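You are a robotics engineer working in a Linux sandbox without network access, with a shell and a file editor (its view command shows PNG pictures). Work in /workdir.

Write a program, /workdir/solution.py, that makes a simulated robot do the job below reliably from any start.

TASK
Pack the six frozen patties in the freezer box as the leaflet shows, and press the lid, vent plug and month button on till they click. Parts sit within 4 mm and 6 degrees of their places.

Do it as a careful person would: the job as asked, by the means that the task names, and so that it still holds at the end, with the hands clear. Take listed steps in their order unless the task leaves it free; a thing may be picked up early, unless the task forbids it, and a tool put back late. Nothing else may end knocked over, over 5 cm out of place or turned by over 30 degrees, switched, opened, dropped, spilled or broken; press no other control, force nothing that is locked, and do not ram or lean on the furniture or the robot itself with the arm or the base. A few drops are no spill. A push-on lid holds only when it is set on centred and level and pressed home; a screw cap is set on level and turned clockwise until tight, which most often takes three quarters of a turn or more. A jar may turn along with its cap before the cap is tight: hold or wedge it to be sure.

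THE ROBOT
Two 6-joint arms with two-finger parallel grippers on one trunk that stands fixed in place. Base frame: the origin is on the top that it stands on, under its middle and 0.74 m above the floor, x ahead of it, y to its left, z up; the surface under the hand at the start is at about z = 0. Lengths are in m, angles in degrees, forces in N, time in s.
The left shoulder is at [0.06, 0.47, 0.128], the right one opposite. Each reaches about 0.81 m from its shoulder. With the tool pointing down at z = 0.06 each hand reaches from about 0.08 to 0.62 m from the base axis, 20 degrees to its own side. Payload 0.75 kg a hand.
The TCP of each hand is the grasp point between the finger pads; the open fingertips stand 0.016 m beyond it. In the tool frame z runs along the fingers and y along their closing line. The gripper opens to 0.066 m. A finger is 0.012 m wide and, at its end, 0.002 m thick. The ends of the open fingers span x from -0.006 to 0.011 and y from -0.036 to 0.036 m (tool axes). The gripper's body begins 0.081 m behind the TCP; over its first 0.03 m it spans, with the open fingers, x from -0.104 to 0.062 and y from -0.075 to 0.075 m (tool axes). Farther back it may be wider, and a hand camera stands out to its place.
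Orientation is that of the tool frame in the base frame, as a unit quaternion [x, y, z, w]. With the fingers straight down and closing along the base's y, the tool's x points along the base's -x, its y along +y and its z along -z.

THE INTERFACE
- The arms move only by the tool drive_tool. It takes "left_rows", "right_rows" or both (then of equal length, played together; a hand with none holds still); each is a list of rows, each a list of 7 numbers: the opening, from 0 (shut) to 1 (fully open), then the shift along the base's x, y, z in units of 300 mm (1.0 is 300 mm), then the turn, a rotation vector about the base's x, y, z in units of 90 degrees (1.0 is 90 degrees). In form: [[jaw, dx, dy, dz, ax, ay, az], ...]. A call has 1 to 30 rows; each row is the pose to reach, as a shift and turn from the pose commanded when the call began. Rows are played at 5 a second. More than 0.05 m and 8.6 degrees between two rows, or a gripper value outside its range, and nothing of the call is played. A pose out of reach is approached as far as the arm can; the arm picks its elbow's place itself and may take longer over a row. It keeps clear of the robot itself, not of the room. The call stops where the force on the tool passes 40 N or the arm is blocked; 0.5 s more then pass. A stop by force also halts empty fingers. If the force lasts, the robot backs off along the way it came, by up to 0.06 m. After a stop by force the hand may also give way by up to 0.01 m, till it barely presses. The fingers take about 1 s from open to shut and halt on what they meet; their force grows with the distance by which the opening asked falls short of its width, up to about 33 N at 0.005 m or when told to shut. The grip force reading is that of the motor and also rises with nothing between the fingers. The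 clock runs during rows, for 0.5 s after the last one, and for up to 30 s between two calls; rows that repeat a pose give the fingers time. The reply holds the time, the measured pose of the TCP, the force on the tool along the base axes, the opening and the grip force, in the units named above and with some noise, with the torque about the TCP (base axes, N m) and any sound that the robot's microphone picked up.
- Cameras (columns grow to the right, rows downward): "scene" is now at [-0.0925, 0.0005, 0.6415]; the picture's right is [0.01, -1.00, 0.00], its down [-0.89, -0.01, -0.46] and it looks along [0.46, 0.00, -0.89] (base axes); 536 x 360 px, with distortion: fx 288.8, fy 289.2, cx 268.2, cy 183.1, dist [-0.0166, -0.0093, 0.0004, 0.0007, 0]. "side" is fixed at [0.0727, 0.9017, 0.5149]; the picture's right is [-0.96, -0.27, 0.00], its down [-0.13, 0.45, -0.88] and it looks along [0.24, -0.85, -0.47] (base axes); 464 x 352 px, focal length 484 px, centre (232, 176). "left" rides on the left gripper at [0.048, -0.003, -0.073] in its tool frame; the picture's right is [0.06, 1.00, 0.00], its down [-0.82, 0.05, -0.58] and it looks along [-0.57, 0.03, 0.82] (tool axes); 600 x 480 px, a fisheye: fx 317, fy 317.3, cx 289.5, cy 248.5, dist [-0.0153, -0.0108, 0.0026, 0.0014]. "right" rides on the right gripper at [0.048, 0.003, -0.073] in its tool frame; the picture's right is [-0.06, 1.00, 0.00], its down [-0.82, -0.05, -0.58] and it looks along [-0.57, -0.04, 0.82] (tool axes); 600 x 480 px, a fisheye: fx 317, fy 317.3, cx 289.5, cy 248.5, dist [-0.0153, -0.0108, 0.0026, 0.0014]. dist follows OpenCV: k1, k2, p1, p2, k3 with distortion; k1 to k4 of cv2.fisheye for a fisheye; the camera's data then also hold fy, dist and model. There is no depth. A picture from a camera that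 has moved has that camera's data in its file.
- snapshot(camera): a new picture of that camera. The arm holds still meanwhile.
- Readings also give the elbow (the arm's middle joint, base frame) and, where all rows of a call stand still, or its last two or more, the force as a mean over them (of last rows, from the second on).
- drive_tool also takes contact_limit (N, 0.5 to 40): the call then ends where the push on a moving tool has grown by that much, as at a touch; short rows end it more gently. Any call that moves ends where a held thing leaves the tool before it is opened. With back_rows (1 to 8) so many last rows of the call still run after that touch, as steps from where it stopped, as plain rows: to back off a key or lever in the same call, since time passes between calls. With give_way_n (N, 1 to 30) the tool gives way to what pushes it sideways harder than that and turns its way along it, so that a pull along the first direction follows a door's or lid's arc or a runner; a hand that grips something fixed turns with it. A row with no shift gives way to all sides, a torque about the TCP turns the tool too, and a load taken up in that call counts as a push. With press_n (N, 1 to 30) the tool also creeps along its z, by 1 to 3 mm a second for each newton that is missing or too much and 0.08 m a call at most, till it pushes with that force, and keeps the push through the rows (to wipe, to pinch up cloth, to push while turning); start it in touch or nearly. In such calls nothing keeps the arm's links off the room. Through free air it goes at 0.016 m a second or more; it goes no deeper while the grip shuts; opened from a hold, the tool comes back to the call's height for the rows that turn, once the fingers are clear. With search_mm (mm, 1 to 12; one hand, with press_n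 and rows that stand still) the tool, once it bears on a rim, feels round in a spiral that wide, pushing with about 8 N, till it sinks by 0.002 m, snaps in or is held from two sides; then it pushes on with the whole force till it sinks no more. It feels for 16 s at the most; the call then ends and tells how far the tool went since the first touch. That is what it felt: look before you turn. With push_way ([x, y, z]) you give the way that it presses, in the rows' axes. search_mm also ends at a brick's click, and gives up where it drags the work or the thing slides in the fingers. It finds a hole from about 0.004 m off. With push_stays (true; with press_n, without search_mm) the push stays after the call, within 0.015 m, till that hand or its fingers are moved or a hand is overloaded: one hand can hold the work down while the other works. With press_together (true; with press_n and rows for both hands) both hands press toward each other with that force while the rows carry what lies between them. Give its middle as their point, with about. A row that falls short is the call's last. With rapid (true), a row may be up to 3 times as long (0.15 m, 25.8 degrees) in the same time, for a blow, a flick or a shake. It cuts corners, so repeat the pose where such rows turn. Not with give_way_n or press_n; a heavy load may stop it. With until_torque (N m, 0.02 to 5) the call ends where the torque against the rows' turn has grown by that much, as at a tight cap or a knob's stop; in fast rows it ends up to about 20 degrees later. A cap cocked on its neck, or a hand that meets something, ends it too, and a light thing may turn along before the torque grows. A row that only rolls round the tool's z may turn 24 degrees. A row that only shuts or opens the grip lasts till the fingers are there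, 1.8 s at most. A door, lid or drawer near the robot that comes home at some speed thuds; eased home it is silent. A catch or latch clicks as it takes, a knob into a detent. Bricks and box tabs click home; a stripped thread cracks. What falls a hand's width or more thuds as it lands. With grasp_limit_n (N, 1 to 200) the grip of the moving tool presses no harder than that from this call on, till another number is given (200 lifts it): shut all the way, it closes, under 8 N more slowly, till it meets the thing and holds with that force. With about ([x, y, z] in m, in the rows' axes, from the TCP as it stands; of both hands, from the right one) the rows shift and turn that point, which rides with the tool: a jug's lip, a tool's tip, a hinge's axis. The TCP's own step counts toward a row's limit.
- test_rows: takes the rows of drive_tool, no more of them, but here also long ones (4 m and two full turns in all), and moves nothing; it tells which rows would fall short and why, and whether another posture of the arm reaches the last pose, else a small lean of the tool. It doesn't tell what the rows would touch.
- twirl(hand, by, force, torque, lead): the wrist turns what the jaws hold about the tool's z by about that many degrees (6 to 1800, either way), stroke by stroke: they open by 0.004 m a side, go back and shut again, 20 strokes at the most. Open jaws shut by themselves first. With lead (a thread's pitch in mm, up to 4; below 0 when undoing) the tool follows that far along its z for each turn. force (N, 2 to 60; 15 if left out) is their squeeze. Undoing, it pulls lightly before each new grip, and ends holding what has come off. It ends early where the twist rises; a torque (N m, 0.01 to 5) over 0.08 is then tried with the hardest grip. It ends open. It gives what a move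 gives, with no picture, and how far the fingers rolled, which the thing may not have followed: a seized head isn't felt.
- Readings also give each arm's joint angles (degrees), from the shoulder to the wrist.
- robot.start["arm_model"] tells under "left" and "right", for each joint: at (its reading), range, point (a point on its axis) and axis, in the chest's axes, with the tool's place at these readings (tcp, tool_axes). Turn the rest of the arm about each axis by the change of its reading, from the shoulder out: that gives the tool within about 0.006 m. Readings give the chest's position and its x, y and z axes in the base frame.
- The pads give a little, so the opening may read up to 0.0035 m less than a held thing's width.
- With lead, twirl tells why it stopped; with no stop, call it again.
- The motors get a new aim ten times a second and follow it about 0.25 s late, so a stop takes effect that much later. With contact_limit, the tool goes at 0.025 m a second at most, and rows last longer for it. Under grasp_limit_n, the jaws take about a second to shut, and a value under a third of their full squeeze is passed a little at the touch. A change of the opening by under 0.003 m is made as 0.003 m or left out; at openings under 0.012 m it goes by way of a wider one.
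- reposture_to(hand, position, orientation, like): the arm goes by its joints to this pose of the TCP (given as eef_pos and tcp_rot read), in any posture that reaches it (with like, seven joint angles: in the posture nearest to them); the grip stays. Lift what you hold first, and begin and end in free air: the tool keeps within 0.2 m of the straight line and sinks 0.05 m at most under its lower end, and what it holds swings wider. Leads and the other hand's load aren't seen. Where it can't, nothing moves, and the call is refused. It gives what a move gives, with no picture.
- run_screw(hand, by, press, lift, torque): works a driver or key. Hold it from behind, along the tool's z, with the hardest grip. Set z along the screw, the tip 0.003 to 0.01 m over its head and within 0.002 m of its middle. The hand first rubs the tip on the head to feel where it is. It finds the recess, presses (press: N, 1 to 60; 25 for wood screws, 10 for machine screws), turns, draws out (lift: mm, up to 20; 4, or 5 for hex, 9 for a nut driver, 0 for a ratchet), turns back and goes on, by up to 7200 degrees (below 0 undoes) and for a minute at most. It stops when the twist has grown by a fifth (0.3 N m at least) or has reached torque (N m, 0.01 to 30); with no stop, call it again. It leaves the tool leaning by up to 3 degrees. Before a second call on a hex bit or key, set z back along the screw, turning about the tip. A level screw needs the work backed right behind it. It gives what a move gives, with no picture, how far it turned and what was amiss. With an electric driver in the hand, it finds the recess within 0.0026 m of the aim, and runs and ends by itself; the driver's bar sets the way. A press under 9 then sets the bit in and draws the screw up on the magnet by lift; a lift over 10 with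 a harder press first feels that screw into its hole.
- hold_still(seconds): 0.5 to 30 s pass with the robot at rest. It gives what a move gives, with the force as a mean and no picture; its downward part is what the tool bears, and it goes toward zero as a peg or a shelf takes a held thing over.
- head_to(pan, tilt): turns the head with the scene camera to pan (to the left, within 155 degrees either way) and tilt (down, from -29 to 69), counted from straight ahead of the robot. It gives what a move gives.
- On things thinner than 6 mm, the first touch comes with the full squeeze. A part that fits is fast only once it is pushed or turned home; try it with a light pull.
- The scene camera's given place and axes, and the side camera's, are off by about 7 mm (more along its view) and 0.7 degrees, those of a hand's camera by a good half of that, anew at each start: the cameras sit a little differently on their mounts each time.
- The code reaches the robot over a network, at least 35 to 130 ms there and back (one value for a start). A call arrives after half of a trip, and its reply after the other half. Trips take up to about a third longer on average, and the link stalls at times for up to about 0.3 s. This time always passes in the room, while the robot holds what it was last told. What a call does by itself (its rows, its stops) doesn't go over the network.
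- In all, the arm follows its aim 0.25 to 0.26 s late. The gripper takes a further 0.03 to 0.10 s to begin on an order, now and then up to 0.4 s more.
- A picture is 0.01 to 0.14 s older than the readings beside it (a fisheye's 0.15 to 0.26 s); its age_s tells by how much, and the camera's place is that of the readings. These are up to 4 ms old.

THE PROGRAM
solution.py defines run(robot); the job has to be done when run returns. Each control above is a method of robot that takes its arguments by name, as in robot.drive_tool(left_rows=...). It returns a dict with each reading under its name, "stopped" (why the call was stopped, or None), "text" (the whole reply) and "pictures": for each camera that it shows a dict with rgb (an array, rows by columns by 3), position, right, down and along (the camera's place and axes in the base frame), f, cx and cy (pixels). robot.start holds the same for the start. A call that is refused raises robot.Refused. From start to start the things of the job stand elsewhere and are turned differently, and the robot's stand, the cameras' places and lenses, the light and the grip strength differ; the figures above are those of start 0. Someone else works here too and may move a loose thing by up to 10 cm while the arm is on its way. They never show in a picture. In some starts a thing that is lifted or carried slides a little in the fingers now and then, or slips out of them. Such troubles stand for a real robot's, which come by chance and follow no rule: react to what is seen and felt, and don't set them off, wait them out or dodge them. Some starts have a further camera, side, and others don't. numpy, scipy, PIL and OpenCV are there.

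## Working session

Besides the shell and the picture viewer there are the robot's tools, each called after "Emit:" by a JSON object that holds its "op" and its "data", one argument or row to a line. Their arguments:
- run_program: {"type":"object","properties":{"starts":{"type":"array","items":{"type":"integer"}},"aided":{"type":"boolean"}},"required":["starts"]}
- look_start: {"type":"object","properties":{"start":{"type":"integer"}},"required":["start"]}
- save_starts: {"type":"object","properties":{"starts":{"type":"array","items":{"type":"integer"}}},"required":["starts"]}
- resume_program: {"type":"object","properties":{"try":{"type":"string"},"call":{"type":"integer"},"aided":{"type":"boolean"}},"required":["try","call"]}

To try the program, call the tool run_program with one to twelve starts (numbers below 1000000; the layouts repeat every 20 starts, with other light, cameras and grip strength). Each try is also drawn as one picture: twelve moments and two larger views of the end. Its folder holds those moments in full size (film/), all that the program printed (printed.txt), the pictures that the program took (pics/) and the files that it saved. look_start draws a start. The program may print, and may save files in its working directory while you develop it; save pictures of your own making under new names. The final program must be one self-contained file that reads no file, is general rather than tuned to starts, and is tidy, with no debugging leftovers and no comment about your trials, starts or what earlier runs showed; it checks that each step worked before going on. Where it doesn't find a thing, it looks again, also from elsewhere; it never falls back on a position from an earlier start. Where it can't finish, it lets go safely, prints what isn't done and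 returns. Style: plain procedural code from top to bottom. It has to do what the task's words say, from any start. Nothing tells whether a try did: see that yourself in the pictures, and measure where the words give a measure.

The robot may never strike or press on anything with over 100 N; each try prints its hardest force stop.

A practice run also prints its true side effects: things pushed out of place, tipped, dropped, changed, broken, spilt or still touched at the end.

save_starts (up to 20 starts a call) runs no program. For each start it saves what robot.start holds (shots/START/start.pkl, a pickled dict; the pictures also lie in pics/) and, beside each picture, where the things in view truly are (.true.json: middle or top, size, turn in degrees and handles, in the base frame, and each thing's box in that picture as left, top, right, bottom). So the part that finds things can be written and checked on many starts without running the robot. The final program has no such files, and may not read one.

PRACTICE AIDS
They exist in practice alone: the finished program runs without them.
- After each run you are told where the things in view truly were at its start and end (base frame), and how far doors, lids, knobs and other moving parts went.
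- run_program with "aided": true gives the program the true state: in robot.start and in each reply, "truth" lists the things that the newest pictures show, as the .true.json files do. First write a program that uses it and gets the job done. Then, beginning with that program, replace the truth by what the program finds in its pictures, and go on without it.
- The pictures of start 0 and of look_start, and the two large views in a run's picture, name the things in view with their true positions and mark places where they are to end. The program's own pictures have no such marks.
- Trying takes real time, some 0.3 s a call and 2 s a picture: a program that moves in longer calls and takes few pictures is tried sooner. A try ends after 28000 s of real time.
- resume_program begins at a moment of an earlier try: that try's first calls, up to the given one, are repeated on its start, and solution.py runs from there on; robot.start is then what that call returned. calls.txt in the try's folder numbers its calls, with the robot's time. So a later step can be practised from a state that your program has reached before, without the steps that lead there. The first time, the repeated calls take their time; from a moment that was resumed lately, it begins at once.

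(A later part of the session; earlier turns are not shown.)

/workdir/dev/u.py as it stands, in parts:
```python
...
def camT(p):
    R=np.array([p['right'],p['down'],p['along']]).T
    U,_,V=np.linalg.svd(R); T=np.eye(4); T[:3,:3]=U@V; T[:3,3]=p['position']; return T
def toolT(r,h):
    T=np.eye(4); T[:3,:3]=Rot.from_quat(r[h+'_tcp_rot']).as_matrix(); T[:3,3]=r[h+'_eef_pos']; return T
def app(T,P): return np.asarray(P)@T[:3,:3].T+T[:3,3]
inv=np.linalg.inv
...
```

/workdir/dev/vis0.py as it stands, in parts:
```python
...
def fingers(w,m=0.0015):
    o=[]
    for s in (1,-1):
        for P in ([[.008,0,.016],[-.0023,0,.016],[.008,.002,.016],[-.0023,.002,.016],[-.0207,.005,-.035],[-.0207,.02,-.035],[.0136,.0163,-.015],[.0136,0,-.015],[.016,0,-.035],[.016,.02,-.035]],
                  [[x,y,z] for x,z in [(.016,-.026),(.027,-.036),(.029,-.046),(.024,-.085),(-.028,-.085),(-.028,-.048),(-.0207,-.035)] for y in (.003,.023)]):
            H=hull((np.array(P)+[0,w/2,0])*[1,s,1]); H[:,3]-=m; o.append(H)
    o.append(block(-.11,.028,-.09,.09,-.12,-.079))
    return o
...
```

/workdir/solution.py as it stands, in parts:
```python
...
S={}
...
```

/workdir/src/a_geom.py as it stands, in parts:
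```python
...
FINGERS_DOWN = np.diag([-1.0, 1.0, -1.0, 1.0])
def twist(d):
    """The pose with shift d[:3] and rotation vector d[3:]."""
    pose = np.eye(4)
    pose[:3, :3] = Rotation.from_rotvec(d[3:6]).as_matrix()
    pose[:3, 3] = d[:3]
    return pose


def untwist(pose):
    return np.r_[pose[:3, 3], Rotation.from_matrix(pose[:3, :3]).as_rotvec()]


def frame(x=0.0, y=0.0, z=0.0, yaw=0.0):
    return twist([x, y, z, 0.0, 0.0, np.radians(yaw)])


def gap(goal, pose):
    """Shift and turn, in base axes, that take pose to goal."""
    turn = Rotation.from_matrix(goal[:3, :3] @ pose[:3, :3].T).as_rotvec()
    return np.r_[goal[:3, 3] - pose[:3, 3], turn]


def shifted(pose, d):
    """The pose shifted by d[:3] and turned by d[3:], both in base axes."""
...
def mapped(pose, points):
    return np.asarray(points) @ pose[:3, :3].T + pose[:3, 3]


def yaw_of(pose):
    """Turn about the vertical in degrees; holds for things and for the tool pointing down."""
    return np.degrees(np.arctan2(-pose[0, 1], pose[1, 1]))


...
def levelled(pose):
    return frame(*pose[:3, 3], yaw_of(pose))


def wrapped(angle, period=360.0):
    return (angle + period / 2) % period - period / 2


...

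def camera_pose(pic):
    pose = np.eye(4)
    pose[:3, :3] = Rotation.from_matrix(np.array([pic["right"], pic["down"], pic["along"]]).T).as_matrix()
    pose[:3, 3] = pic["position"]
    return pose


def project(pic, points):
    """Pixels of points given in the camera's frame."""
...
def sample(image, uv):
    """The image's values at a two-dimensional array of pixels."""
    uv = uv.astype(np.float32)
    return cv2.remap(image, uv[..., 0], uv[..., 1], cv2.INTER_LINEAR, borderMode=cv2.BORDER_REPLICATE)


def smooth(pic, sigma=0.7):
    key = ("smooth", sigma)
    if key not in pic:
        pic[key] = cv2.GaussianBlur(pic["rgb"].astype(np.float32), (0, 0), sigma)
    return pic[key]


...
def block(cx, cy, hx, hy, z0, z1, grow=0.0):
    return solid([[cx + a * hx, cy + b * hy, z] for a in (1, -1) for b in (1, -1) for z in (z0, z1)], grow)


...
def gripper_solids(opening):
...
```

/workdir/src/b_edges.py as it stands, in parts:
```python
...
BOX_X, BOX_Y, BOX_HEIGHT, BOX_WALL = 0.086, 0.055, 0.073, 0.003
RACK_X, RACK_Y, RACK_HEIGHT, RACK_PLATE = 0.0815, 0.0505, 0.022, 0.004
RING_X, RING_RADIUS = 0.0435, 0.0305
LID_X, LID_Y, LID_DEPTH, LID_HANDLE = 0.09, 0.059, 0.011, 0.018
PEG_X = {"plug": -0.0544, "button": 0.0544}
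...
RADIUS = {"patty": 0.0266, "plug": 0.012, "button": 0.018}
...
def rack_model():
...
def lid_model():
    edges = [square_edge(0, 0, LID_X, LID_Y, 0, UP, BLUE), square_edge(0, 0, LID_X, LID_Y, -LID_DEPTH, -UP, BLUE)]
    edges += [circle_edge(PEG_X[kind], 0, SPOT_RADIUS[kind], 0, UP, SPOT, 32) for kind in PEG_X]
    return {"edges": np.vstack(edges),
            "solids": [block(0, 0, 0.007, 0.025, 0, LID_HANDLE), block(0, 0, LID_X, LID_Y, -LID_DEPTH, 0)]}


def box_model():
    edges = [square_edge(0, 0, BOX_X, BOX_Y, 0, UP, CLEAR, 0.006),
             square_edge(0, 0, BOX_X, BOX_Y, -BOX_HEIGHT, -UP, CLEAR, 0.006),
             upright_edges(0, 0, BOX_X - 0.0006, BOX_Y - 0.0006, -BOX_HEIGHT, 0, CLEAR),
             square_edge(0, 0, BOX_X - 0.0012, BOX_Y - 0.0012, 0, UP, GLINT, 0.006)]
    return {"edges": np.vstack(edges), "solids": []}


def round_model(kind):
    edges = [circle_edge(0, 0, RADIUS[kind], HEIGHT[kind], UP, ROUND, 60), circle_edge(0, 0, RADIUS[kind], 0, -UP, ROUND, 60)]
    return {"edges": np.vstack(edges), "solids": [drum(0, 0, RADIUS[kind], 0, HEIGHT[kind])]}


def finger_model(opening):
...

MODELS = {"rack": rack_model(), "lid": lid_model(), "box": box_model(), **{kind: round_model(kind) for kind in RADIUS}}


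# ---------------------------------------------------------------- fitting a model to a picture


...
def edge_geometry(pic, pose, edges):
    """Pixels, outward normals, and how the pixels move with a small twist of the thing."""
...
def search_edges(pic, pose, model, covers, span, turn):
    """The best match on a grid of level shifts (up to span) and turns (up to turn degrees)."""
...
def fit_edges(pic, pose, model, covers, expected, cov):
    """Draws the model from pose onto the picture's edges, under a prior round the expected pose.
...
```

```bash
cd /workdir && rm -f dev/cal2.pkl m0.png m1.png && python3 - <<'E'
import re
s=open('src/a_geom.py').read()
s=s.replace("    pose[:3, :3] = Rotation.from_rotvec(d[3:6]).as_matrix()\n","    pose[:3, :3] = cv2.Rodrigues(np.array(d[3:6], float))[0]\n")
s=s.replace('''def camera_pose(pic):
    pose = np.eye(4)
    pose[:3, :3] = Rotation.from_matrix(np.array([pic["right"], pic["down"], pic["along"]]).T).as_matrix()
    pose[:3, 3] = pic["position"]
    return pose
''','''def camera_pose(pic):
    return from_axes([pic["right"], pic["down"], pic["along"]], pic["position"])
''')
s=s.replace('''def gap(goal, pose):''','''def from_axes(axes, position):
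    return twist(np.r_[position, Rotation.from_matrix(np.array(axes).T).as_rotvec()])


def gap(goal, pose):''')
open('src/a_geom.py','w').write(s)
E
cat > src/d_arm.py <<'E'
# ---------------------------------------------------------------- the arms
# An arm's state is what its readings get wrong (six joint offsets, a twist of the tool and a height),
# followed by x, y, z and yaw of the thing that its camera looked at last.

JOINTS = [0, 1, 3, 4, 5, 6]
PLAY = np.radians([0.13, 0.70, 0.40, 0.10, 0.10, 0.10])  # how far friction lets each joint trail its command
STATE_SPREAD = np.r_[np.radians([1.2] * 6), [0.002] * 3, np.radians([0.7, 0.7, 1.5]), 0.002, np.ones(4)]
FULL_OPENING = 0.066


class Trouble(Exception):
    """A step did not work."""


def new_arm(start, name):
    model = start["arm_model"][name]
    chest = from_axes(start["chest axes"], start["chest position"])
    axes = np.array(model["axis"])[JOINTS] @ chest[:3, :3].T
    arm = {"name": name, "axes": axes / norm(axes, axis=1)[:, None], "points": mapped(chest, model["point"])[JOINTS],
           "zero": np.radians(model["at"])[JOINTS], "range": np.radians(model["range"])[JOINTS],
           "zero pose": chest @ from_axes(model["tool_axes"], model["tcp"]),
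           "state": np.zeros(17), "cov": np.diag(STATE_SPREAD ** 2), "linked": None,
           "play": np.zeros(6), "jaw": FULL_OPENING, "held": None}
    take_readings(arm, start)
    arm["mount"] = arm["stated mount"] = inv(chain(arm, arm["joints"])[0]) @ camera_pose(start["pictures"][name])
    return arm


def chain(arm, joints):
    """The tool's pose as it is read at these joint angles, and how it moves with each of them."""
    pose, axes, points = np.eye(4), [], []
    for axis, point, angle in zip(arm["axes"], arm["points"], joints - arm["zero"]):
        axes.append(pose[:3, :3] @ axis)
        points.append(mapped(pose, point))
        turn = twist(np.r_[0, 0, 0, axis * angle])
        turn[:3, 3] = point - turn[:3, :3] @ point
        pose = pose @ turn
    pose = pose @ arm["zero pose"]
    return pose, np.c_[np.cross(axes, pose[:3, 3] - np.array(points)), axes].T


def solve_chain(arm, pose, joints):
    for _ in range(20):
        reached, rate = chain(arm, joints)
        miss = gap(pose, reached)
        if norm(miss) < 2e-5:
            return joints
        joints = joints + np.clip(np.linalg.solve(rate.T @ rate + 1e-6 * np.eye(6), rate.T @ miss), -0.3, 0.3)
    raise Trouble("a place is out of the %s arm's reach" % arm["name"])


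def tool_pose(arm, state=None):
    """Where the tool truly is, as far as the arm's errors are known."""
    state = arm["state"] if state is None else state
    return frame(z=state[12]) @ chain(arm, arm["joints"] + state[:6])[0] @ twist(state[6:12])


def joints_for(arm, pose, joints):
    state = arm["state"]
    return solve_chain(arm, frame(z=-state[12]) @ pose @ inv(twist(state[6:12])), joints + state[:6]) - state[:6]


def take_readings(arm, reply):
    name = arm["name"]
    pose = twist(np.r_[reply[name + "_eef_pos"], Rotation.from_quat(reply[name + "_tcp_rot"]).as_rotvec()])
    arm["joints"] = solve_chain(arm, pose, np.radians(reply[name + "_joint angles"])[JOINTS])
    arm["opening"] = reply[name + "_opening"]


def unrolled(arm, pose):
    """A pose as bearing and distance from the shoulder, height, turn of the wrist and lean of the tool."""
    dx, dy = pose[:2, 3] - arm["points"][0, :2]
    bearing, yaw = np.degrees(np.arctan2(dy, dx)), yaw_of(pose)
    lean = untwist(inv(frame(yaw=yaw) @ FINGERS_DOWN) @ pose)[3:]
    return np.r_[bearing, np.hypot(dx, dy), pose[2, 3], wrapped(yaw - bearing), lean]


def rolled(arm, parts):
    upright = frame(*arm["points"][0, :2], 0, parts[0]) @ frame(parts[1], 0, parts[2], parts[3]) @ FINGERS_DOWN
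    return upright @ twist(np.r_[0, 0, 0, parts[4:]])


def drive(rig, arm, path, still=1, pressing=False, **options):
    """Plays a list of tool poses, leading each joint by what its friction holds back."""
    began = joints = arm["joints"]
    play = arm["play"]
    commanded = chain(arm, joints + play)[0]
    rows = []
    for pose in path:
        goal = joints_for(arm, pose, joints)
        joints, play = goal, np.clip(play + 8 * (goal - joints), -PLAY, PLAY)
        rows.append(gap(chain(arm, joints + play)[0], commanded))
    rows += [rows[-1] if rows else np.zeros(6)] * still
    rows = [[arm["jaw"] / FULL_OPENING] + (row / ([0.3] * 3 + [np.pi / 2] * 3)).tolist() for row in rows]
    reply = rig["robot"].drive_tool(**{arm["name"] + "_rows": rows}, **options)
    take_readings(arm, reply)
    lag = play + joints - arm["joints"]
    sliding = (abs(arm["joints"] - began) > 0.002) & (abs(play) >= PLAY)
    arm["play"] = lag if pressing else np.where(sliding, play, np.clip(lag, -PLAY, PLAY))
    return reply


def move(rig, arm, goal, step=0.035, **options):
    """Eases the tool to the goal, on an arc round the shoulder."""
    here = unrolled(arm, tool_pose(arm))
    way = unrolled(arm, goal) - here
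    length = norm([np.radians(way[0]) * (here[1] + max(way[1], 0)), way[1], way[2]])
    turn = max(norm([way[0] + way[3], *np.degrees(way[4:])]), abs(way[3]) / 2)
    count = int(1.5 * max(length / step, turn / 7.5)) + 1
    if count > 27:
        move(rig, arm, rolled(arm, here + way / 2), step, **options)
        return move(rig, arm, goal, step, **options)
    shares = np.arange(1, count + 1) / count
    return drive(rig, arm, [rolled(arm, here + way * s * s * (3 - 2 * s)) for s in shares], **options)


def settle(rig, arm, goal, within=0.0006):
    """Moves to the goal and corrects until the tool is there sideways; gives what is left over."""
    for _ in range(6):
        move(rig, arm, goal, 0.015)
        miss = gap(goal, tool_pose(arm))
        left_over = max(norm(miss[:2]), abs(miss[2]) / 4, norm(miss[3:]) * 0.08)
        if left_over < within:
            break
    return left_over


def set_jaw(rig, arm, opening, **options):
    arm["jaw"] = opening
    return drive(rig, arm, [], still=3, **options)


def at_height(pose, z):
    return shifted(pose, [0, 0, z - pose[2, 3]])


def travel(rig, arm, goal, height):
    """Up to the height, over to the goal and down to it."""
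    here = tool_pose(arm)
    if here[2, 3] < height - 0.01:
        move(rig, arm, at_height(here, height))
    move(rig, arm, at_height(goal, max(height, goal[2, 3])))
    if goal[2, 3] < height:
        move(rig, arm, goal)


def park(rig, arm):
    travel(rig, arm, rolled(arm, np.array([0, 0.23, 0.21, 0, 0, 0])), 0.14)
E
cat > src/e_look.py <<'E'
# ---------------------------------------------------------------- looking with a hand's camera

LOOK_NOISE = np.diag(np.r_[[0.0003] * 3, np.radians([0.15] * 3)] ** 2)
GRIP_SPREAD = np.r_[0.003, 0.0007, 0.003, np.radians([1.0, 4.0, 1.5])]


def take_picture(rig, arm):
    pic = rig["robot"].snapshot(camera=arm["name"])["pictures"][arm["name"]]
    arm["joints"] = solve_chain(arm, camera_pose(pic) @ inv(arm["stated mount"]), arm["joints"])
    return pic


def fit_fingers(pic, stated, opening):
    """Finds the black fingers in their own camera's picture."""
    model = finger_model(opening)
    edges = model["edges"][::3]
    normal = edge_geometry(pic, stated, edges)[1]
    shifts = np.stack(np.meshgrid(np.arange(-14, 15), np.arange(-12, 13), np.arange(-20, 21, 2)), -1).reshape(-1, 1, 3) / 1000
    uv = project(pic, mapped(stated, edges[:, :3] + shifts))
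    light = np.log(smooth(pic, 2.0).mean(2) + 10)
    score = np.clip(sample(light, uv + 4 * normal) - sample(light, uv - 4 * normal), 0, 1).mean(1)
    pose = stated @ frame(*shifts[score.argmax(), 0])
    return fit_edges(pic, pose, model, [], pose, np.diag([0.004 ** 2] * 3 + [0.001 ** 2] * 3))


def calibrate_camera(rig, arm):
    """Measures where the camera sits on the gripper, against one background after another."""
    best = None
    side = np.sign(arm["points"][0, 1])
    for x, y, yaw in ((0.2, 0.14, -70), (0.22, 0.12, -120), (0.25, 0.15, -30), (0.2, 0.25, -100)):
        travel(rig, arm, frame(x, side * y, 0.17, side * yaw) @ FINGERS_DOWN, 0.17)
        fit = fit_fingers(take_picture(rig, arm), inv(arm["stated mount"]), arm["opening"])
        if fit and (best is None or fit["share"] > best["share"]):
            best = fit
        if best and best["share"] > 0.9:
            break
    if best is None or best["share"] < 0.5:
        raise Trouble("the %s camera does not show its fingers" % arm["name"])
    arm["mount"] = inv(best["pose"])


def covers_for(arm, others=()):
    """What may stand between this hand's camera and a thing: the gripper, its load and the other things."""
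    tool = inv(arm["mount"])
    covers = [(tool, gripper_solids(arm["opening"]))]
    if arm["held"]:
        covers.append((tool @ arm["grip"], MODELS[arm["held"]["kind"]]["cover"]))
    return covers + [(tool @ inv(tool_pose(arm)) @ other["pose"], MODELS[other["kind"]]["cover"]) for other in others]


def pose_in(state):
    return frame(*state[13:16], np.degrees(state[16]))


def in_camera(arm, state):
    return inv(tool_pose(arm, state) @ arm["mount"]) @ pose_in(state)


def refine(arm, pic, model, covers, state, cov):
    """Fits the model, and corrects the thing's place and the arm's errors together."""
    expected = in_camera(arm, state)
    rate = np.array([untwist(inv(expected) @ in_camera(arm, state + step)) for step in 1e-4 * np.eye(17)]).T / 1e-4
    spread = rate @ cov @ rate.T + LOOK_NOISE
    fit = fit_edges(pic, expected, model, covers, expected, spread)
    if fit:
        gain = cov @ rate.T @ inv(spread)
        fit["state"] = state + gain @ untwist(inv(expected) @ fit["pose"])
        fit["cov"] = cov - gain @ (spread - inv(inv(spread) + fit["info"])) @ gain.T
    return fit


def locate(arm, pic, thing, span, others=()):
    """Looks for a level thing within span of its last place, and updates that place if it is there."""
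    model, covers = MODELS[thing["kind"]], covers_for(arm, others)
    camera = tool_pose(arm) @ arm["mount"]
    turn = 0 if thing["kind"] in RADIUS else min(8, 400 * span)
    found = camera @ search_edges(pic, inv(camera) @ thing["pose"], model, covers, span, turn)
    state, cov = arm["state"].copy(), arm["cov"].copy()
    state[13:] = *found[:2, 3], thing["rests at"], np.radians(yaw_of(found))
    cov[13:], cov[:, 13:] = 0, 0
    cov[13:, 13:] = np.diag([0.01, 0.01, thing["height spread"], 0.05]) ** 2
    fit = refine(arm, pic, model, covers, state, cov)
    if arm["linked"] is thing:
        again = refine(arm, pic, model, covers, arm["state"], arm["cov"])
        if again and (not fit or again["share"] > fit["share"] - 0.04):
            fit = again
    if not fit or fit["share"] < model["least share"]:
        return None
    arm["state"], arm["cov"], arm["linked"] = fit["state"], fit["cov"], thing
    thing["pose"] = pose_in(fit["state"])
    return fit


def measure_grip(arm, pic):
    """Updates how the held thing sits in the fingers."""
    model, tool = MODELS[arm["held"]["kind"]], inv(arm["mount"])
    covers = [(tool, gripper_solids(arm["opening"]))]
    back = inv(arm["grip"])
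    lever = np.cross(back[:3, 3], back[:3, :3], axisb=0, axisc=0)
    to_thing = np.block([[back[:3, :3], lever], [np.zeros((3, 3)), back[:3, :3]]])
    expected = tool @ arm["grip"]
    fit = fit_edges(pic, expected, model, covers, expected, to_thing @ np.diag(GRIP_SPREAD ** 2) @ to_thing.T)
    if not fit or fit["share"] < model["least share"]:
        return None
    arm["grip"] = arm["mount"] @ fit["pose"]
    return fit
E
cat >> src/b_edges.py <<'E'
E
python3 - <<'E'
s=open('/workdir/src/b_edges.py').read()
s=s.replace('''MODELS = {"rack": rack_model(), "lid": lid_model(), "box": box_model(), **{kind: round_model(kind) for kind in RADIUS}}
''','''MODELS = {"rack": rack_model(), "lid": lid_model(), "box": box_model(), **{kind: round_model(kind) for kind in RADIUS}}
for entry in MODELS.values():
    entry["cover"] = [planes - [0, 0, 0, 0.0015] for planes in entry["solids"]]
    entry["least share"] = 0.4
''')
open('/workdir/src/b_edges.py','w').write(s)
E
grep -E "^---|freezer box \[|plug|button|red tray" layouts.txt | awk '{printf "%s ", $0; if ($0 ~ /red tray/) print ""}' | sed -E 's/\[0\.(172|024|036|27), [^]]*\]//g; s/\[0.0(04)?, 0.0[0-9]+\] \[\]//g; s/ +/ /g'
```

```text
--- 0 freezer box [0.317, -0.007, 0.037] 12.0 vent plug [0.152, 0.235, 0.007] -84.0 month button [0.037, -0.278, 0.007] 132.0 red tray [0.382, -0.315, 0.006] -90.0 
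--- 1 freezer box [0.335, 0.017, 0.037] 137.0 vent plug [0.072, 0.282, 0.007] -40.0 month button [0.028, -0.241, 0.007] -112.0 red tray [0.332, -0.265, 0.006] -90.0 
--- 2 freezer box [0.209, 0.017, 0.037] -8.0 vent plug [0.134, 0.306, 0.007] 125.0 month button [0.082, -0.28, 0.007] -146.0 red tray [0.332, -0.265, 0.006] -90.0 
--- 3 freezer box [0.265, 0.182, 0.037] 43.0 vent plug [0.204, 0.421, 0.011] -54.0 month button [0.192, -0.256, 0.011] -129.0 red tray [0.334, -0.168, 0.006] -90.0 
--- 4 freezer box [0.337, 0.061, 0.037] -164.0 vent plug [0.163, 0.328, 0.007] 118.0 month button [0.108, -0.183, 0.007] 87.0 red tray [0.382, -0.215, 0.006] -90.0 
--- 5 freezer box [0.234, 0.168, 0.037] -174.0 vent plug [0.163, 0.552, 0.007] -19.0 month button [0.106, -0.093, 0.007] 158.0 red tray [0.382, -0.165, 0.006] -90.0 
--- 6 freezer box [0.179, 0.097, 0.037] -179.0 vent plug [0.196, 0.473, 0.011] 135.0 month button [0.111, -0.232, 0.007] 1.0 red tray [0.332, -0.265, 0.006] -90.0 
--- 7 freezer box [0.39, -0.014, 0.037] 147.0 vent plug [0.133, 0.262, 0.007] -73.0 month button [0.062, -0.22, 0.007] -58.0 red tray [0.382, -0.315, 0.006] -90.0 
--- 8 freezer box [0.287, -0.008, 0.037] -14.0 vent plug [0.115, 0.298, 0.007] -26.0 month button [0.252, -0.33, 0.011] -107.0 red tray [0.382, -0.315, 0.006] -90.0 
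--- 9 freezer box [0.238, 0.165, 0.037] -123.0 vent plug [0.2, 0.461, 0.011] 12.0 month button [0.09, -0.063, 0.007] 50.0 red tray [0.332, -0.165, 0.006] -90.0 
--- 10 freezer box [0.174, 0.032, 0.037] 63.0 vent plug [0.213, 0.447, 0.011] -5.0 month button [0.006, -0.242, 0.007] -15.0 red tray [0.332, -0.265, 0.006] -90.0 
--- 11 freezer box [0.182, 0.131, 0.037] 51.0 vent plug [0.118, 0.325, 0.007] 176.0 month button [0.127, -0.271, 0.007] -13.0 red tray [0.385, -0.22, 0.006] -90.0 
--- 12 freezer box [0.286, 0.05, 0.037] 147.0 vent plug [0.104, 0.276, 0.007] 177.0 month button [0.107, -0.164, 0.007] 33.0 red tray [0.382, -0.265, 0.006] -90.0 
--- 13 freezer box [0.285, 0.137, 0.037] -13.0 vent plug [0.139, 0.363, 0.007] -157.0 month button [0.137, -0.257, 0.007] 165.0 red tray [0.382, -0.215, 0.006] -90.0 
--- 14 freezer box [0.249, -0.062, 0.037] 36.0 vent plug [0.15, 0.365, 0.007] 76.0 month button [0.174, -0.365, 0.007] -37.0 red tray [0.382, -0.315, 0.006] -90.0 
--- 15 freezer box [0.409, 0.06, 0.037] -49.0 vent plug [0.175, 0.375, 0.007] 26.0 month button [0.161, -0.139, 0.007] 16.0 red tray [0.382, -0.215, 0.006] -90.0 
--- 16 freezer box [0.367, 0.034, 0.037] 134.0 vent plug [0.076, 0.222, 0.007] 9.0 month button [0.053, -0.249, 0.007] 117.0 red tray [0.382, -0.315, 0.006] -90.0 
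--- 17 freezer box [0.251, 0.133, 0.037] -169.0 vent plug [0.204, 0.545, 0.007] -170.0 month button [0.135, -0.23, 0.007] -88.0 red tray [0.382, -0.215, 0.006] -90.0 
--- 18 freezer box [0.311, 0.102, 0.037] -12.0 vent plug [0.015, 0.327, 0.007] 18.0 month button [0.202, -0.259, 0.011] 66.0 red tray [0.332, -0.265, 0.006] -90.0 
--- 19 freezer box [0.326, 0.088, 0.037] 99.0 vent plug [0.178, 0.48, 0.007] -46.0 month button [0.087, -0.269, 0.007] -66.0 red tray [0.382, -0.215, 0.006] -90.0 
```

```bash
cd /workdir && cat > dev/job0.py <<'E'
# first pass of the job, survey from the truth
GRIP_Z = {"rack": 0.024, "lid": 0.019, "patty": 0.020, "plug": 0.019, "button": 0.019}
OPEN = {"rack": 0.03, "lid": 0.036, "patty": 0.066, "plug": 0.042, "button": 0.054}
NAMES={'freezer box':'box','patty rack':'rack','frozen patty':'patty','freezer box lid':'lid','vent plug':'plug','month button':'button'}
def true_pose(t):
    k=NAMES[t['name']]; z=t['foot_top_z'][0]+{'box':BOX_HEIGHT,'lid':LID_DEPTH}.get(k,0)
    return frame(t['centre'][0],t['centre'][1],z,t['yaw'])
def survey(rig):
    things=[]
    for t in rig['robot'].snapshot(camera='scene')['truth']:
        if t['name'] in NAMES:
            k=NAMES[t['name']]; z={'box':BOX_HEIGHT,'lid':LID_DEPTH+.002}.get(k,0.002)
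            things.append({'kind':k,'pose':at_height(true_pose(t),z),'rests at':z,'height spread':.0005 if k=='box' else .003})
    return things
def hand(pose,yaw,z,x=0.0028):
    return frame(*pose[:2,3],pose[2,3]+z,yaw)@FINGERS_DOWN@frame(x=-x)
def nearest(yaw,want,period=180): return want+wrapped(yaw-want,period)
def pick(rig,arm,thing,want):
    k=thing['kind']
    yaw=lambda: want if k in RADIUS else nearest(yaw_of(thing['pose'])+90,want)
    arm['jaw']=FULL_OPENING
    travel(rig,arm,hand(thing['pose'],yaw(),GRIP_Z[k]+.1),.14)
    if not locate(arm,take_picture(rig,arm),thing,.045): raise Trouble('no '+k)
    arm['jaw']=OPEN[k]
    move(rig,arm,hand(thing['pose'],yaw(),GRIP_Z[k]+.04))
    if not locate(arm,take_picture(rig,arm),thing,.012): raise Trouble('no '+k)
    settle(rig,arm,hand(thing['pose'],yaw(),GRIP_Z[k]+.022),.001)
    move(rig,arm,hand(thing['pose'],yaw(),GRIP_Z[k]+.008),.01)
    move(rig,arm,hand(thing['pose'],yaw(),GRIP_Z[k]),.01)
    print('grasp miss',np.round(gap(hand(thing['pose'],yaw(),GRIP_Z[k]),tool_pose(arm))*1e3,1))
    r=set_jaw(rig,arm,0,grasp_limit_n=15); print(k,'opening',arm['opening'],r[arm['name']+'_gripper_force'])
    arm['held']=thing; arm['grip']=inv(tool_pose(arm))@thing['pose']; arm['linked']=None
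    print('grip0',np.round(untwist(arm['grip']@FINGERS_DOWN)*1e3,1))
    move(rig,arm,at_height(tool_pose(arm),.06),.02)
    measure_grip(arm,take_picture(rig,arm))
    print('grip1',np.round(untwist(arm['grip']@FINGERS_DOWN)*1e3,1))
def carry_pose(arm,target,want):
    if arm['held']['kind'] in RADIUS:
        c=[target@frame(yaw=y) for y in np.arange(0,360,.5)]
    else: c=[target,target@frame(yaw=180)]
    return min((t@inv(arm['grip']) for t in c),key=lambda T:abs(wrapped(yaw_of(T)-want)))
def bring_box(rig,box,spot):
    arm=rig['left']
    yaw=lambda: nearest(yaw_of(box['pose']),-30)
    travel(rig,arm,hand(box['pose'],yaw(),.08),.15)
    if not locate(arm,take_picture(rig,arm),box,.04): raise Trouble('no box')
    def wall(z):
        c=[box['pose']@frame(y=s*(BOX_Y-.0015)) for s in (1,-1)]
        return hand(min(c,key=lambda T:norm(T[:2,3]-arm['points'][0,:2])),yaw(),z)
    arm['jaw']=.026
    move(rig,arm,wall(.05))
    if not locate(arm,take_picture(rig,arm),box,.012): raise Trouble('no box')
    settle(rig,arm,wall(.022),.001); move(rig,arm,wall(-.004),.015)
    set_jaw(rig,arm,0,grasp_limit_n=15); print('box opening',arm['opening'])
    grip=inv(tool_pose(arm))@box['pose']; arm['linked']=None
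    goal=frame(*spot,BOX_HEIGHT,nearest(0,yaw_of(box['pose'])))
    move(rig,arm,shifted(tool_pose(arm),[0,0,.012]),.01)
    move(rig,arm,shifted(goal@inv(grip),[0,0,.012]),.02)
    move(rig,arm,shifted(goal@inv(grip),[0,0,-.001]),.01)
    box['pose']=at_height(levelled(tool_pose(arm)@grip),BOX_HEIGHT)
    set_jaw(rig,arm,.02); move(rig,arm,at_height(tool_pose(arm),.15))
def place(rig,arm,ref,rel,want,stops,opening):
    thing=arm['held']; k=thing['kind']
    def goal(z):
        T=ref['pose']@rel; w=nearest(yaw_of(ref['pose'])+(0 if k=='patty' else 90),want)
        return carry_pose(arm,T if z is None else at_height(T,z),w)
    top=max(BOX_HEIGHT,(ref['pose']@rel)[2,3])+{'lid':LID_DEPTH,'plug':.01,'button':.01}.get(k,0)
    travel(rig,arm,goal(top+.035)@frame(x=.03),.13)
    pic=take_picture(rig,arm); measure_grip(arm,pic); locate(arm,pic,ref,.02)
    print('grip2',np.round(untwist(arm['grip']@FINGERS_DOWN)*1e3,1))
    move(rig,arm,goal(top+.012)@frame(x=.015))
    pic=take_picture(rig,arm); measure_grip(arm,pic); locate(arm,pic,ref,.006)
    print('settled',settle(rig,arm,goal(top+.006)))
    pic=take_picture(rig,arm); measure_grip(arm,pic); locate(arm,pic,ref,.004)
    print('settled',settle(rig,arm,goal(top+.004)))
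    end=(ref['pose']@rel)[2,3]
    zs=list(np.linspace(top-.004,end-.002,int(max(top-end,0)/.014)+2))
    for z in zs:
        r=move(rig,arm,goal(z),.01); m=gap(goal(z),tool_pose(arm))
        print('  down %.3f'%z,np.round(m*1e3,1),r[arm['name']+'_ft_force'])
        if m[2]<-.0035: break
    take_picture(rig,arm)
    if k in ('lid','plug','button'):
        r=drive(rig,arm,[],still=20,press_n=25); print(r['text']); take_picture(rig,arm)
    thing['pose']=levelled(tool_pose(arm)@arm['grip']); thing['rests at']=end; thing['height spread']=.001
    print('placed z',thing['pose'][2,3],end)
    set_jaw(rig,arm,opening); arm['held']=None; arm['linked']=None
    for z in np.linspace(tool_pose(arm)[2,3],.125,4)[1:]: move(rig,arm,at_height(tool_pose(arm),z),.02)
    arm['jaw']=FULL_OPENING
    move(rig,arm,hand(ref['pose'],yaw_of(tool_pose(arm)),.16-ref['pose'][2,3]))
    pic=take_picture(rig,arm); locate(arm,pic,thing,.006)
def run(robot):
    rig={'robot':robot}
    for n in ('left','right'): rig[n]=new_arm(robot.start,n)
    install(rig)
    try:
        for n in ('left','right'): park(rig,rig[n])
        things=survey(rig)
        for n in ('right','left'):
            calibrate_camera(rig,rig[n]); print(n,'mount',np.round(untwist(inv(rig[n]['stated mount'])@rig[n]['mount'])*1e3,1)); park(rig,rig[n])
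        box=[t for t in things if t['kind']=='box'][0]
        mid=np.mean([t['pose'][1,3] for t in things if t['kind']=='patty'])
        bring_box(rig,box,(.2,max(0,mid-.11)))
        last='left'
        def take(kind,side):
            nonlocal last
            t=min([t for t in things if t['kind']==kind and (t['pose'][1,3]>mid)==(side=='left')],key=lambda t:t['pose'][0,3]); things[:]=[u for u in things if u is not t]
            if last!=side: park(rig,rig[last])
            last=side; s=1 if side=='left' else -1
            print('=====',kind,side)
            pick(rig,rig[side],t,{'patty':s*70,'plug':-s*90,'button':-s*90}.get(kind,0))
            return t,rig[side],s
        for i,sides in enumerate((('left',)*3,('left','left','right'),('right',)*3)):
            rack,arm,s=take('rack',sides[0])
            place(rig,arm,box,frame(z=-BOX_HEIGHT+.003+i*RACK_HEIGHT),-s*90,None,.022)
            for x,side in zip((RING_X,-RING_X),sides[1:]):
                t,arm,s=take('patty',side)
                place(rig,arm,rack,frame(x=x,z=RACK_PLATE),0,None,.0585)
        lid,arm,s=take('lid','right')
        place(rig,arm,box,frame(z=.003),90,None,.03)
        for kind,side in (('plug','left'),('button','right')):
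            t,arm,s=take(kind,side)
            place(rig,arm,lid,frame(x=PEG_X[kind]),-s*90,None,2*RADIUS[kind]+.012)
        park(rig,rig[last])
    except Trouble as e: print('TROUBLE',e)
    finally: dump()
E
cat > dev/hooks.py <<'E'
# ---- practice only
import pickle, time
LOG={'drive':[],'fits':[],'pics':[]}
def install(rig):
    g=globals()
    def keep(pic):
        for i,p in enumerate(LOG['pics']):
            if p['rgb'] is pic['rgb']: return i
        LOG['pics'].append({k:v for k,v in pic.items() if isinstance(k,str)}); return len(LOG['pics'])-1
    d0=g['drive']
    def drive(rig,arm,path,still=1,pressing=False,**o):
        j0,p0=arm['joints'].copy(),arm['play'].copy(); j=j0; p=p0
        for T in path:
            n=joints_for(arm,T,j); p=np.clip(p+8*(n-j),-PLAY,PLAY); j=n
        r=d0(rig,arm,path,still,pressing,**o); h=arm['name']
        LOG['drive'].append(dict(h=h,j0=j0,p0=p0,jg=j,pg=p,j1=arm['joints'].copy(),n=len(path),F=np.r_[r[h+'_ft_force'],r[h+'_moment']],o=o,held=arm['held'] and arm['held']['kind'],t=r['time_s'],op=arm['opening']))
        if r['stopped']: print('STOPPED',r['time_s'],r['stopped'])
        for line in r['text'].split('\n'):
            if 'sound' in line.lower() or 'click' in line.lower() or 'thud' in line.lower(): print('SOUND',r['time_s'],line)
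        return r
    g['drive']=drive
    t0=g['take_picture']
    def take_picture(rig,arm):
        rb=rig['robot']; s0=rb.snapshot
        class P:
            def snapshot(self,**k):
                r=s0(**k); list(r['pictures'].values())[0]['truth']=r.get('truth'); return r
        pic=t0({'robot':P()},arm); pic['h']=arm['name']; pic['opening']=arm['opening']; pic['cam']=tool_pose(arm)@arm['mount']; pic['mount']=arm['mount']; keep(pic); return pic
    g['take_picture']=take_picture
    def copyarm(arm): return pickle.loads(pickle.dumps(arm))
    l0=g['locate']
    def locate(arm,pic,thing,span,others=(),**k):
        before=pickle.dumps((arm,thing,span,others,k)); t=time.time(); old=thing['pose']
        f=l0(arm,pic,thing,span,others,**k); i=keep(pic)
        LOG['fits'].append(dict(pic=i,what=thing['kind'],fit=f,before=before,cam=tool_pose(arm)@arm['mount']))
        msg=''
        if f:
            msg='share %.2f n %d pose %s yaw %.1f moved %s'%(f['share'],f['count'],np.round(thing['pose'][:3,3]*1e3,1),yaw_of(thing['pose']),np.round(gap(thing['pose'],old)[[0,1,2,5]]*[1e3,1e3,1e3,57.3],1))
            c=[t for t in pic.get('truth') or [] if TRUE.get(t['name'])==thing['kind']]
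            if c:
                tr=min(c,key=lambda t:norm(np.r_[t['centre'][:2],t['foot_top_z'][0]]-thing['pose'][:3,3])); msg+=' true %s z %s yaw %s tilt %s'%(tr['centre'][:2],tr['foot_top_z'],tr['yaw'],tr.get('tilt'))
        print('  [%d] locate %s %s %.1fs'%(i,thing['kind'],msg or 'NOT FOUND',time.time()-t))
        return f
    g['locate']=locate
    m0=g['measure_grip']
    def measure_grip(arm,pic):
        before=pickle.dumps(arm); old=arm['grip']
        f=m0(arm,pic); i=keep(pic); LOG['fits'].append(dict(pic=i,what='held '+arm['held']['kind'],fit=f,before=before))
        print('  [%d] held %s'%(i,arm['held']['kind']),'NOT FOUND' if not f else 'share %.2f n %d change %s'%(f['share'],f['count'],np.round(gap(arm['grip'],old)*([1e3]*3+[57.3]*3),1)))
        return f
    g['measure_grip']=measure_grip
    f0=g['fit_fingers']
    def fit_fingers(pic,*a):
        f=f0(pic,*a); LOG['fits'].append(dict(pic=keep(pic),what='fingers',fit=f)); print('  fingers',f and (round(f['share'],2),f['count'])); return f
    g['fit_fingers']=fit_fingers
    LOG['rig']=rig
TRUE={'freezer box':'box','patty rack':'rack','frozen patty':'patty','freezer box lid':'lid','vent plug':'plug','month button':'button'}
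def dump():
    rig=LOG.pop('rig'); LOG['arms']={h:rig[h] for h in ('left','right')}
    for p in LOG['pics']: p['rgb']=cv2.imencode('.png',p['rgb'])[1]
    pickle.dump(LOG,open('log.pkl','wb'))
    for h in ('left','right'): print(h,'state',np.round(rig[h]['state'][:13]*([57.3]*6+[1e3]*3+[57.3]*3+[1e3]),2))
np.set_printoptions(suppress=True,linewidth=170)
E
cat src/a_geom.py <(echo; echo) src/b_edges.py <(echo; echo) src/d_arm.py <(echo; echo) src/e_look.py <(echo; echo) dev/job0.py dev/hooks.py > solution.py && python3 -c "
import pickle,solution as S,numpy as np,time
s=pickle.load(open('shots/0/start.pkl','rb'))
for n in ('left','right'):
    a=S.new_arm(s,n); print(np.degrees(a['joints']),S.untwist(a['mount']),S.unrolled(a,S.tool_pose(a)))
    t=time.time(); f=S.fit_fingers(s['pictures'][n],S.inv(a['mount']),.066); print(f['share'],f['count'],time.time()-t, S.untwist(S.inv(a['mount'])@S.inv(f['pose'])))
"
```

```text
[ 54.11346383  28.28531636  49.18614813   0.030754   103.54992133  53.82064955] [ 0.04832319 -0.00345773 -0.07367454 -0.48914773 -0.46369284  1.45972137] [-54.09903194   0.48396085   0.22920018  53.86578616  -0.01397984   0.01002763  -0.00007009]
0.9649122807017544 114 0.08298277854919434 [ 0.00079154  0.0056039   0.0049963  -0.00011425  0.00015186  0.00060594]
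[ 49.49820499   2.53916055  73.3856889    0.08670439 104.75652519  49.15567943] [ 0.04675894  0.00429307 -0.07306417 -0.46708427 -0.50068847  1.57418329] [ 49.56332889   0.36140771   0.29809949 -49.21784523   0.00797525   0.00802557   0.000032  ]
0.9736842105263158 114 0.0662848949432373 [-0.00038643  0.00484411 -0.00979845 -0.0002026   0.00006337  0.00083724]
```

```bash
cd /workdir && python3 -c "
import pickle,solution as S,numpy as np,glob,sys
sys.path.insert(0,'dev')
from u import *
for i in range(6):
  s=pickle.load(open(f'shots/{i}/start.pkl','rb'))
  print([np.round(S.untwist(inv(toolT(s,n))@camT(s['pictures'][n]))*1e3,1) for n in ('left','right')])
for f in sorted(glob.glob('runs/004_start0/*.pkl'))[::6]:
  r=pickle.load(open(f,'rb')); n=list(r['pictures'])[0]
  if n in('left','right'): print(f,n,np.round(S.untwist(inv(toolT(r['last'],n))@camT(pic(r)))*1e3,1))
print(s['pictures']['left']['position'],s['pictures']['left']['right'],s['left_eef_pos'],s['left_tcp_rot'])
"
```

```text
[array([  48.3,   -3.5,  -73.7, -489.1, -463.7, 1459.7]), array([  46.8,    4.3,  -73.1, -467.1, -500.7, 1574.2])]
[array([  48.1,   -3.5,  -73.9, -490.5, -462. , 1457.5]), array([  47. ,    4.2,  -72.8, -468.7, -499.5, 1573.8])]
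[array([  48.5,   -3.1,  -73.7, -493. , -460.8, 1460.2]), array([  46.4,    3.2,  -72.9, -471.3, -498.9, 1574.7])]
[array([  47.8,   -2.3,  -73.9, -489.8, -459.5, 1459.2]), array([  46.9,    1.4,  -72.8, -468.1, -498.6, 1573.6])]
[array([  46.8,   -2.7,  -73.3, -491.2, -459.6, 1459. ]), array([  48.4,    2.3,  -72.9, -469.5, -498. , 1574.5])]
[array([  46.9,   -3.2,  -73.8, -486.8, -462.3, 1459.7]), array([  48.8,    3.8,  -72.8, -465.9, -498.8, 1574.5])]
runs/004_start0/cal_left_0.pkl left [  48.4   -3.4  -73.7 -489.  -462.4 1459.4]
runs/004_start0/cal_left_14.pkl left [  48.5   -3.2  -73.8 -489.5 -464.5 1460.9]
runs/004_start0/cal_left_2.pkl left [  47.1   -3.6  -73.7 -492.7 -462.1 1460.6]
runs/004_start0/cal_left_8.pkl left [  48.6   -3.3  -73.7 -489.8 -464.6 1459.8]
runs/004_start0/cal_right_12.pkl right [  46.8    4.   -72.4 -468.7 -498.8 1574.8]
runs/004_start0/cal_right_18.pkl right [  48.     0.9  -72.4 -466.3 -499.  1580. ]
runs/004_start0/cal_right_6.pkl right [  49.     3.3  -72.6 -470.5 -497.8 1575. ]
runs/004_start0/fing_left_2.pkl left [  47.8   -3.7  -73.6 -492.1 -461.7 1459.6]
runs/004_start0/fing_right_2.pkl right [  46.2    3.1  -72.2 -468.7 -499.9 1575.9]
runs/004_start0/g1.pkl right [  47.4    2.2  -71.5 -466.7 -499.1 1573.3]
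[0.2338 0.2124 0.388 ] [-0.0592  0.9982  0.01  ] [0.2801, 0.2165, 0.3139] [0.0, 1.0, 0.006, -0.004]
```

```bash
cd /workdir && python3 -c "
import pickle,solution as S,numpy as np,glob,sys
sys.path.insert(0,'dev')
from u import *
for n,sy in (('left',-1),('right',1)):
 for k in range(0,20):
  f=f'runs/004_start0/cal_{n}_{k}.pkl'
  r=pickle.load(open(f,'rb')); T=toolT(r['last'],n); p=pic(r)
  print(n,k,np.round(T[:3,3],3),round(S.yaw_of(T)),np.round((p['position']-app(T,[.048,sy*.003,-.073]))*1e3,1),np.round(S.untwist(inv(T)@camT(p))*1e3,1),r['last'][n+'_joint angles'])
"
```

```text
left 0 [0.343 0.348 0.121] 0 [-0.3 -0.4  0.8] [  48.4   -3.4  -73.7 -489.  -462.4 1459.4] [20.9, 1.1, 0.0, 110.3, 3.9, 79.3, 20.1]
left 1 [0.357 0.342 0.134] -45 [-0.5 -0.6  0.6] [  48.    -3.8  -73.6 -490.8 -465.  1459.3] [25.4, 3.5, 0.0, 104.9, -3.3, 83.1, -18.5]
left 2 [0.338 0.349 0.118] -90 [-0.6 -1.   0.5] [  47.1   -3.6  -73.7 -492.7 -462.1 1460.6] [29.5, -2.3, 0.0, 115.0, -9.6, 74.0, -57.3]
left 3 [0.336 0.339 0.076] 44 [-0.4 -0.5  0.7] [  48.7   -3.1  -73.6 -487.5 -463.1 1458.5] [22.5, 0.8, 0.0, 119.8, 5.1, 64.3, 64.6]
left 4 [0.325 0.361 0.088] 0 [-0.  -0.5  0.5] [  48.1   -3.5  -73.5 -488.2 -462.9 1461.2] [21.3, -6.1, 0.0, 124.9, 1.6, 62.1, 20.9]
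left 5 [0.346 0.357 0.137] -90 [-0.5 -0.8  0.8] [  47.2   -3.5  -73.8 -491.3 -462.1 1459.6] [22.3, -5.9, 0.0, 114.4, -1.3, 73.2, -67.1]
left 6 [0.355 0.35  0.102] 89 [-0.9 -0.4  0.9] [  48.6   -2.1  -73.8 -488.7 -460.8 1461.9] [15.4, -3.1, 0.0, 119.1, 11.9, 63.5, 99.5]
left 7 [0.36  0.348 0.079] 1 [-0.  -0.3  0.8] [  48.2   -3.3  -73.8 -489.1 -462.7 1461.9] [18.6, 8.8, 0.0, 109.6, 5.8, 75.0, 16.9]
left 8 [0.47  0.363 0.121] 0 [-0.4 -0.2  0.8] [  48.6   -3.3  -73.7 -489.8 -464.6 1459.8] [13.2, 22.5, 0.0, 80.2, 3.0, 88.6, 12.7]
left 9 [0.476 0.355 0.106] -45 [-0.3 -0.5  1. ] [  48.    -3.6  -74.  -491.2 -463.7 1461.2] [16.3, 21.4, 0.0, 84.3, -1.9, 80.8, -28.0]
left 10 [0.484 0.367 0.119] -90 [-0.5 -0.7  0.7] [  47.3   -3.5  -73.8 -492.9 -463.2 1459.9] [16.5, 19.0, 0.0, 85.6, -6.3, 78.0, -72.4]
left 11 [0.479 0.349 0.081] 29 [-0.5 -0.6  0.5] [  48.8   -3.2  -73.4 -489.8 -463.9 1458.8] [13.6, 25.7, 0.0, 82.8, 5.6, 81.0, 41.6]
left 12 [0.469 0.35  0.073] 1 [-0.2 -0.4  0.4] [  48.2   -3.4  -73.4 -489.1 -463.8 1458.4] [15.6, 21.5, 0.0, 90.7, 1.6, 72.5, 15.6]
left 13 [0.498 0.364 0.124] 80 [-0.4 -0.3  0.7] [  48.4   -2.6  -73.7 -486.8 -461.7 1459.9] [14.5, 20.8, 0.0, 81.5, -2.3, 78.9, 94.5]
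left 14 [0.322 0.01  0.169] 13 [-0.4 -0.2  0.8] [  48.5   -3.2  -73.8 -489.5 -464.5 1460.9] [58.2, 38.8, 0.0, 42.9, 5.7, 98.9, 71.5]
left 15 [ 0.302 -0.005  0.127] -42 [-0.1 -0.7  0.5] [  47.8   -3.6  -73.6 -491.5 -461.7 1459.2] [61.2, 58.8, 0.0, 13.8, 5.6, 119.2, 21.6]
left 16 [0.316 0.004 0.117] -78 [-0.4 -0.8  0.8] [  47.3   -3.6  -73.8 -493.6 -462.3 1459. ] [61.0, 39.2, 0.0, 51.9, 0.7, 90.0, -17.2]
left 17 [ 0.318 -0.013  0.173] -115 [-0.7 -0.8  0.7] [  47.    -3.3  -73.8 -492.1 -461.9 1460.8] [62.9, 53.0, 0.0, 15.2, -3.0, 113.7, -53.3]
left 18 [0.307 0.007 0.106] -78 [-0.6 -0.6  0.9] [  47.6   -3.7  -73.9 -492.9 -462.2 1460.9] [62.3, 38.0, 0.0, 56.1, -1.1, 87.7, -16.0]
left 19 [ 0.306 -0.009  0.137] 12 [-0.3 -0.4  0.8] [  48.3   -3.3  -73.8 -489.7 -463.  1460. ] [64.2, 41.0, 0.0, 45.0, -4.0, 94.7, 76.1]
right 0 [ 0.341 -0.34   0.063] 0 [ 0.9  0.9 -0.2] [  47.1    3.9  -72.8 -468.1 -498.2 1574. ] [25.6, -1.8, 0.0, 125.7, -1.7, 53.2, 26.9]
right 1 [ 0.332 -0.362  0.126] 45 [ 0.9  1.4 -0.3] [  46.4    3.3  -72.9 -468.  -500.1 1574.2] [22.8, -4.0, 0.0, 114.9, -1.6, 76.6, -21.9]
right 2 [ 0.346 -0.375  0.128] 90 [ 0.6  1.6 -0.3] [  46.4    2.4  -72.8 -467.  -497.7 1575.9] [20.3, -6.5, 0.0, 117.3, -3.2, 70.8, -68.3]
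right 3 [ 0.334 -0.348  0.084] -44 [ 0.6  1.  -0.2] [  48.3    4.2  -72.9 -469.7 -499.8 1576.8] [21.3, -1.7, 0.0, 120.9, 4.7, 64.6, 63.5]
right 4 [ 0.326 -0.361  0.072] 0 [ 1.   1.1 -0.4] [  46.9    4.1  -72.8 -469.6 -498.1 1574.7] [19.7, 0.9, 0.0, 121.0, 4.2, 67.2, 18.1]
right 5 [ 0.35  -0.368  0.092] 90 [ 0.8  1.8 -0.4] [  46.2    2.2  -72.5 -466.7 -497.9 1575.9] [16.9, -3.3, 0.0, 121.1, 4.5, 62.5, -75.3]
right 6 [ 0.358 -0.35   0.104] -90 [ 0.3  1.1 -0.3] [  49.     3.3  -72.6 -470.5 -497.8 1575. ] [16.6, -1.9, 0.0, 117.2, 9.6, 65.3, 102.4]
right 7 [ 0.329 -0.339  0.106] 0 [ 1.2  1.1 -0.1] [  46.8    4.1  -73.1 -467.7 -500.  1576.1] [21.7, 1.8, 0.0, 113.1, 6.5, 77.7, 19.7]
right 8 [ 0.482 -0.343  0.112] 0 [ 1.   1.1 -0.3] [  47.     4.1  -72.6 -468.9 -499.6 1574.7] [17.0, 16.3, 0.0, 90.8, -0.8, 69.3, 17.1]
right 9 [ 0.463 -0.354  0.098] 45 [ 0.9  1.3 -0.3] [  46.4    3.3  -73.1 -467.3 -498.8 1576.4] [18.5, 23.3, 0.0, 83.6, -5.2, 85.1, -25.5]
right 10 [ 0.487 -0.34   0.099] 90 [ 0.7  1.7 -0.5] [  46.3    2.3  -72.8 -467.7 -498.2 1573.8] [20.7, 23.3, 0.0, 83.1, -8.8, 78.5, -67.0]
right 11 [ 0.494 -0.354  0.101] -30 [ 0.9  1.1 -0.3] [  47.8    4.4  -72.8 -469.7 -499.9 1575.8] [15.9, 22.6, 0.0, 83.3, -1.9, 76.7, 46.0]
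right 12 [ 0.467 -0.346  0.116] -1 [ 1.3  1.  -0.5] [  46.8    4.   -72.4 -468.7 -498.8 1574.8] [16.7, 15.3, 0.0, 91.4, 0.6, 73.0, 17.2]
right 13 [ 0.467 -0.34   0.086] -79 [ 0.5  1.1 -0.2] [  49.     3.7  -72.6 -471.6 -498.5 1575.9] [12.4, 17.4, 0.0, 95.2, 12.4, 67.3, 87.0]
right 14 [ 0.337 -0.005  0.177] 9 [0.7 1.1 0.2] [  47.1    4.   -73.3 -468.5 -500.  1574.6] [56.9, 51.5, 0.0, 17.5, 6.9, 114.2, 50.5]
right 15 [ 0.309 -0.025  0.146] 45 [ 0.9  1.2 -0.2] [  46.5    3.2  -72.8 -468.2 -499.2 1573.8] [60.4, 33.8, 0.0, 55.9, 0.9, 92.1, 15.2]
right 16 [ 0.328 -0.019  0.136] 102 [ 0.8  1.7 -0.4] [  46.5    1.9  -72.7 -468.4 -498.2 1574.9] [59.1, 37.4, 0.0, 51.6, 0.5, 92.3, -43.2]
right 17 [0.331 0.011 0.121] 130 [ 0.6  1.7 -0.2] [  47.     1.4  -72.9 -466.8 -496.8 1575.9] [62.2, 47.6, 0.0, 36.0, -4.3, 98.7, -68.3]
right 18 [ 0.329 -0.001  0.141] 111 [ 2.   0.6 -0.6] [  48.     0.9  -72.4 -466.3 -499.  1580. ] [63.3, 56.9, 0.0, 14.6, -9.6, 116.6, -51.8]
right 19 [0.328 0.009 0.154] 11 [ 1.   1.4 -0. ] [  46.8    4.2  -73.  -467.6 -500.1 1575.4] [61.9, 46.9, 0.0, 30.9, -3.0, 103.4, 49.8]
```

```bash
cd /workdir && python3 - <<'E'
s=open('src/e_look.py').read()
s=s.replace('''    pic = rig["robot"].snapshot(camera=arm["name"])["pictures"][arm["name"]]
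    arm["joints"] = solve_chain(arm, camera_pose(pic) @ inv(arm["stated mount"]), arm["joints"])
    return pic
''','''    return rig["robot"].snapshot(camera=arm["name"])["pictures"][arm["name"]]
''')
open('src/e_look.py','w').write(s)
E
cat > dev/b0.sh <<'E'
cd /workdir; cat src/a_geom.py <(echo; echo) src/b_edges.py <(echo; echo) src/d_arm.py <(echo; echo) src/e_look.py <(echo; echo) dev/job0.py dev/hooks.py > solution.py
E
bash dev/b0.sh
```

```text
(no output)
```

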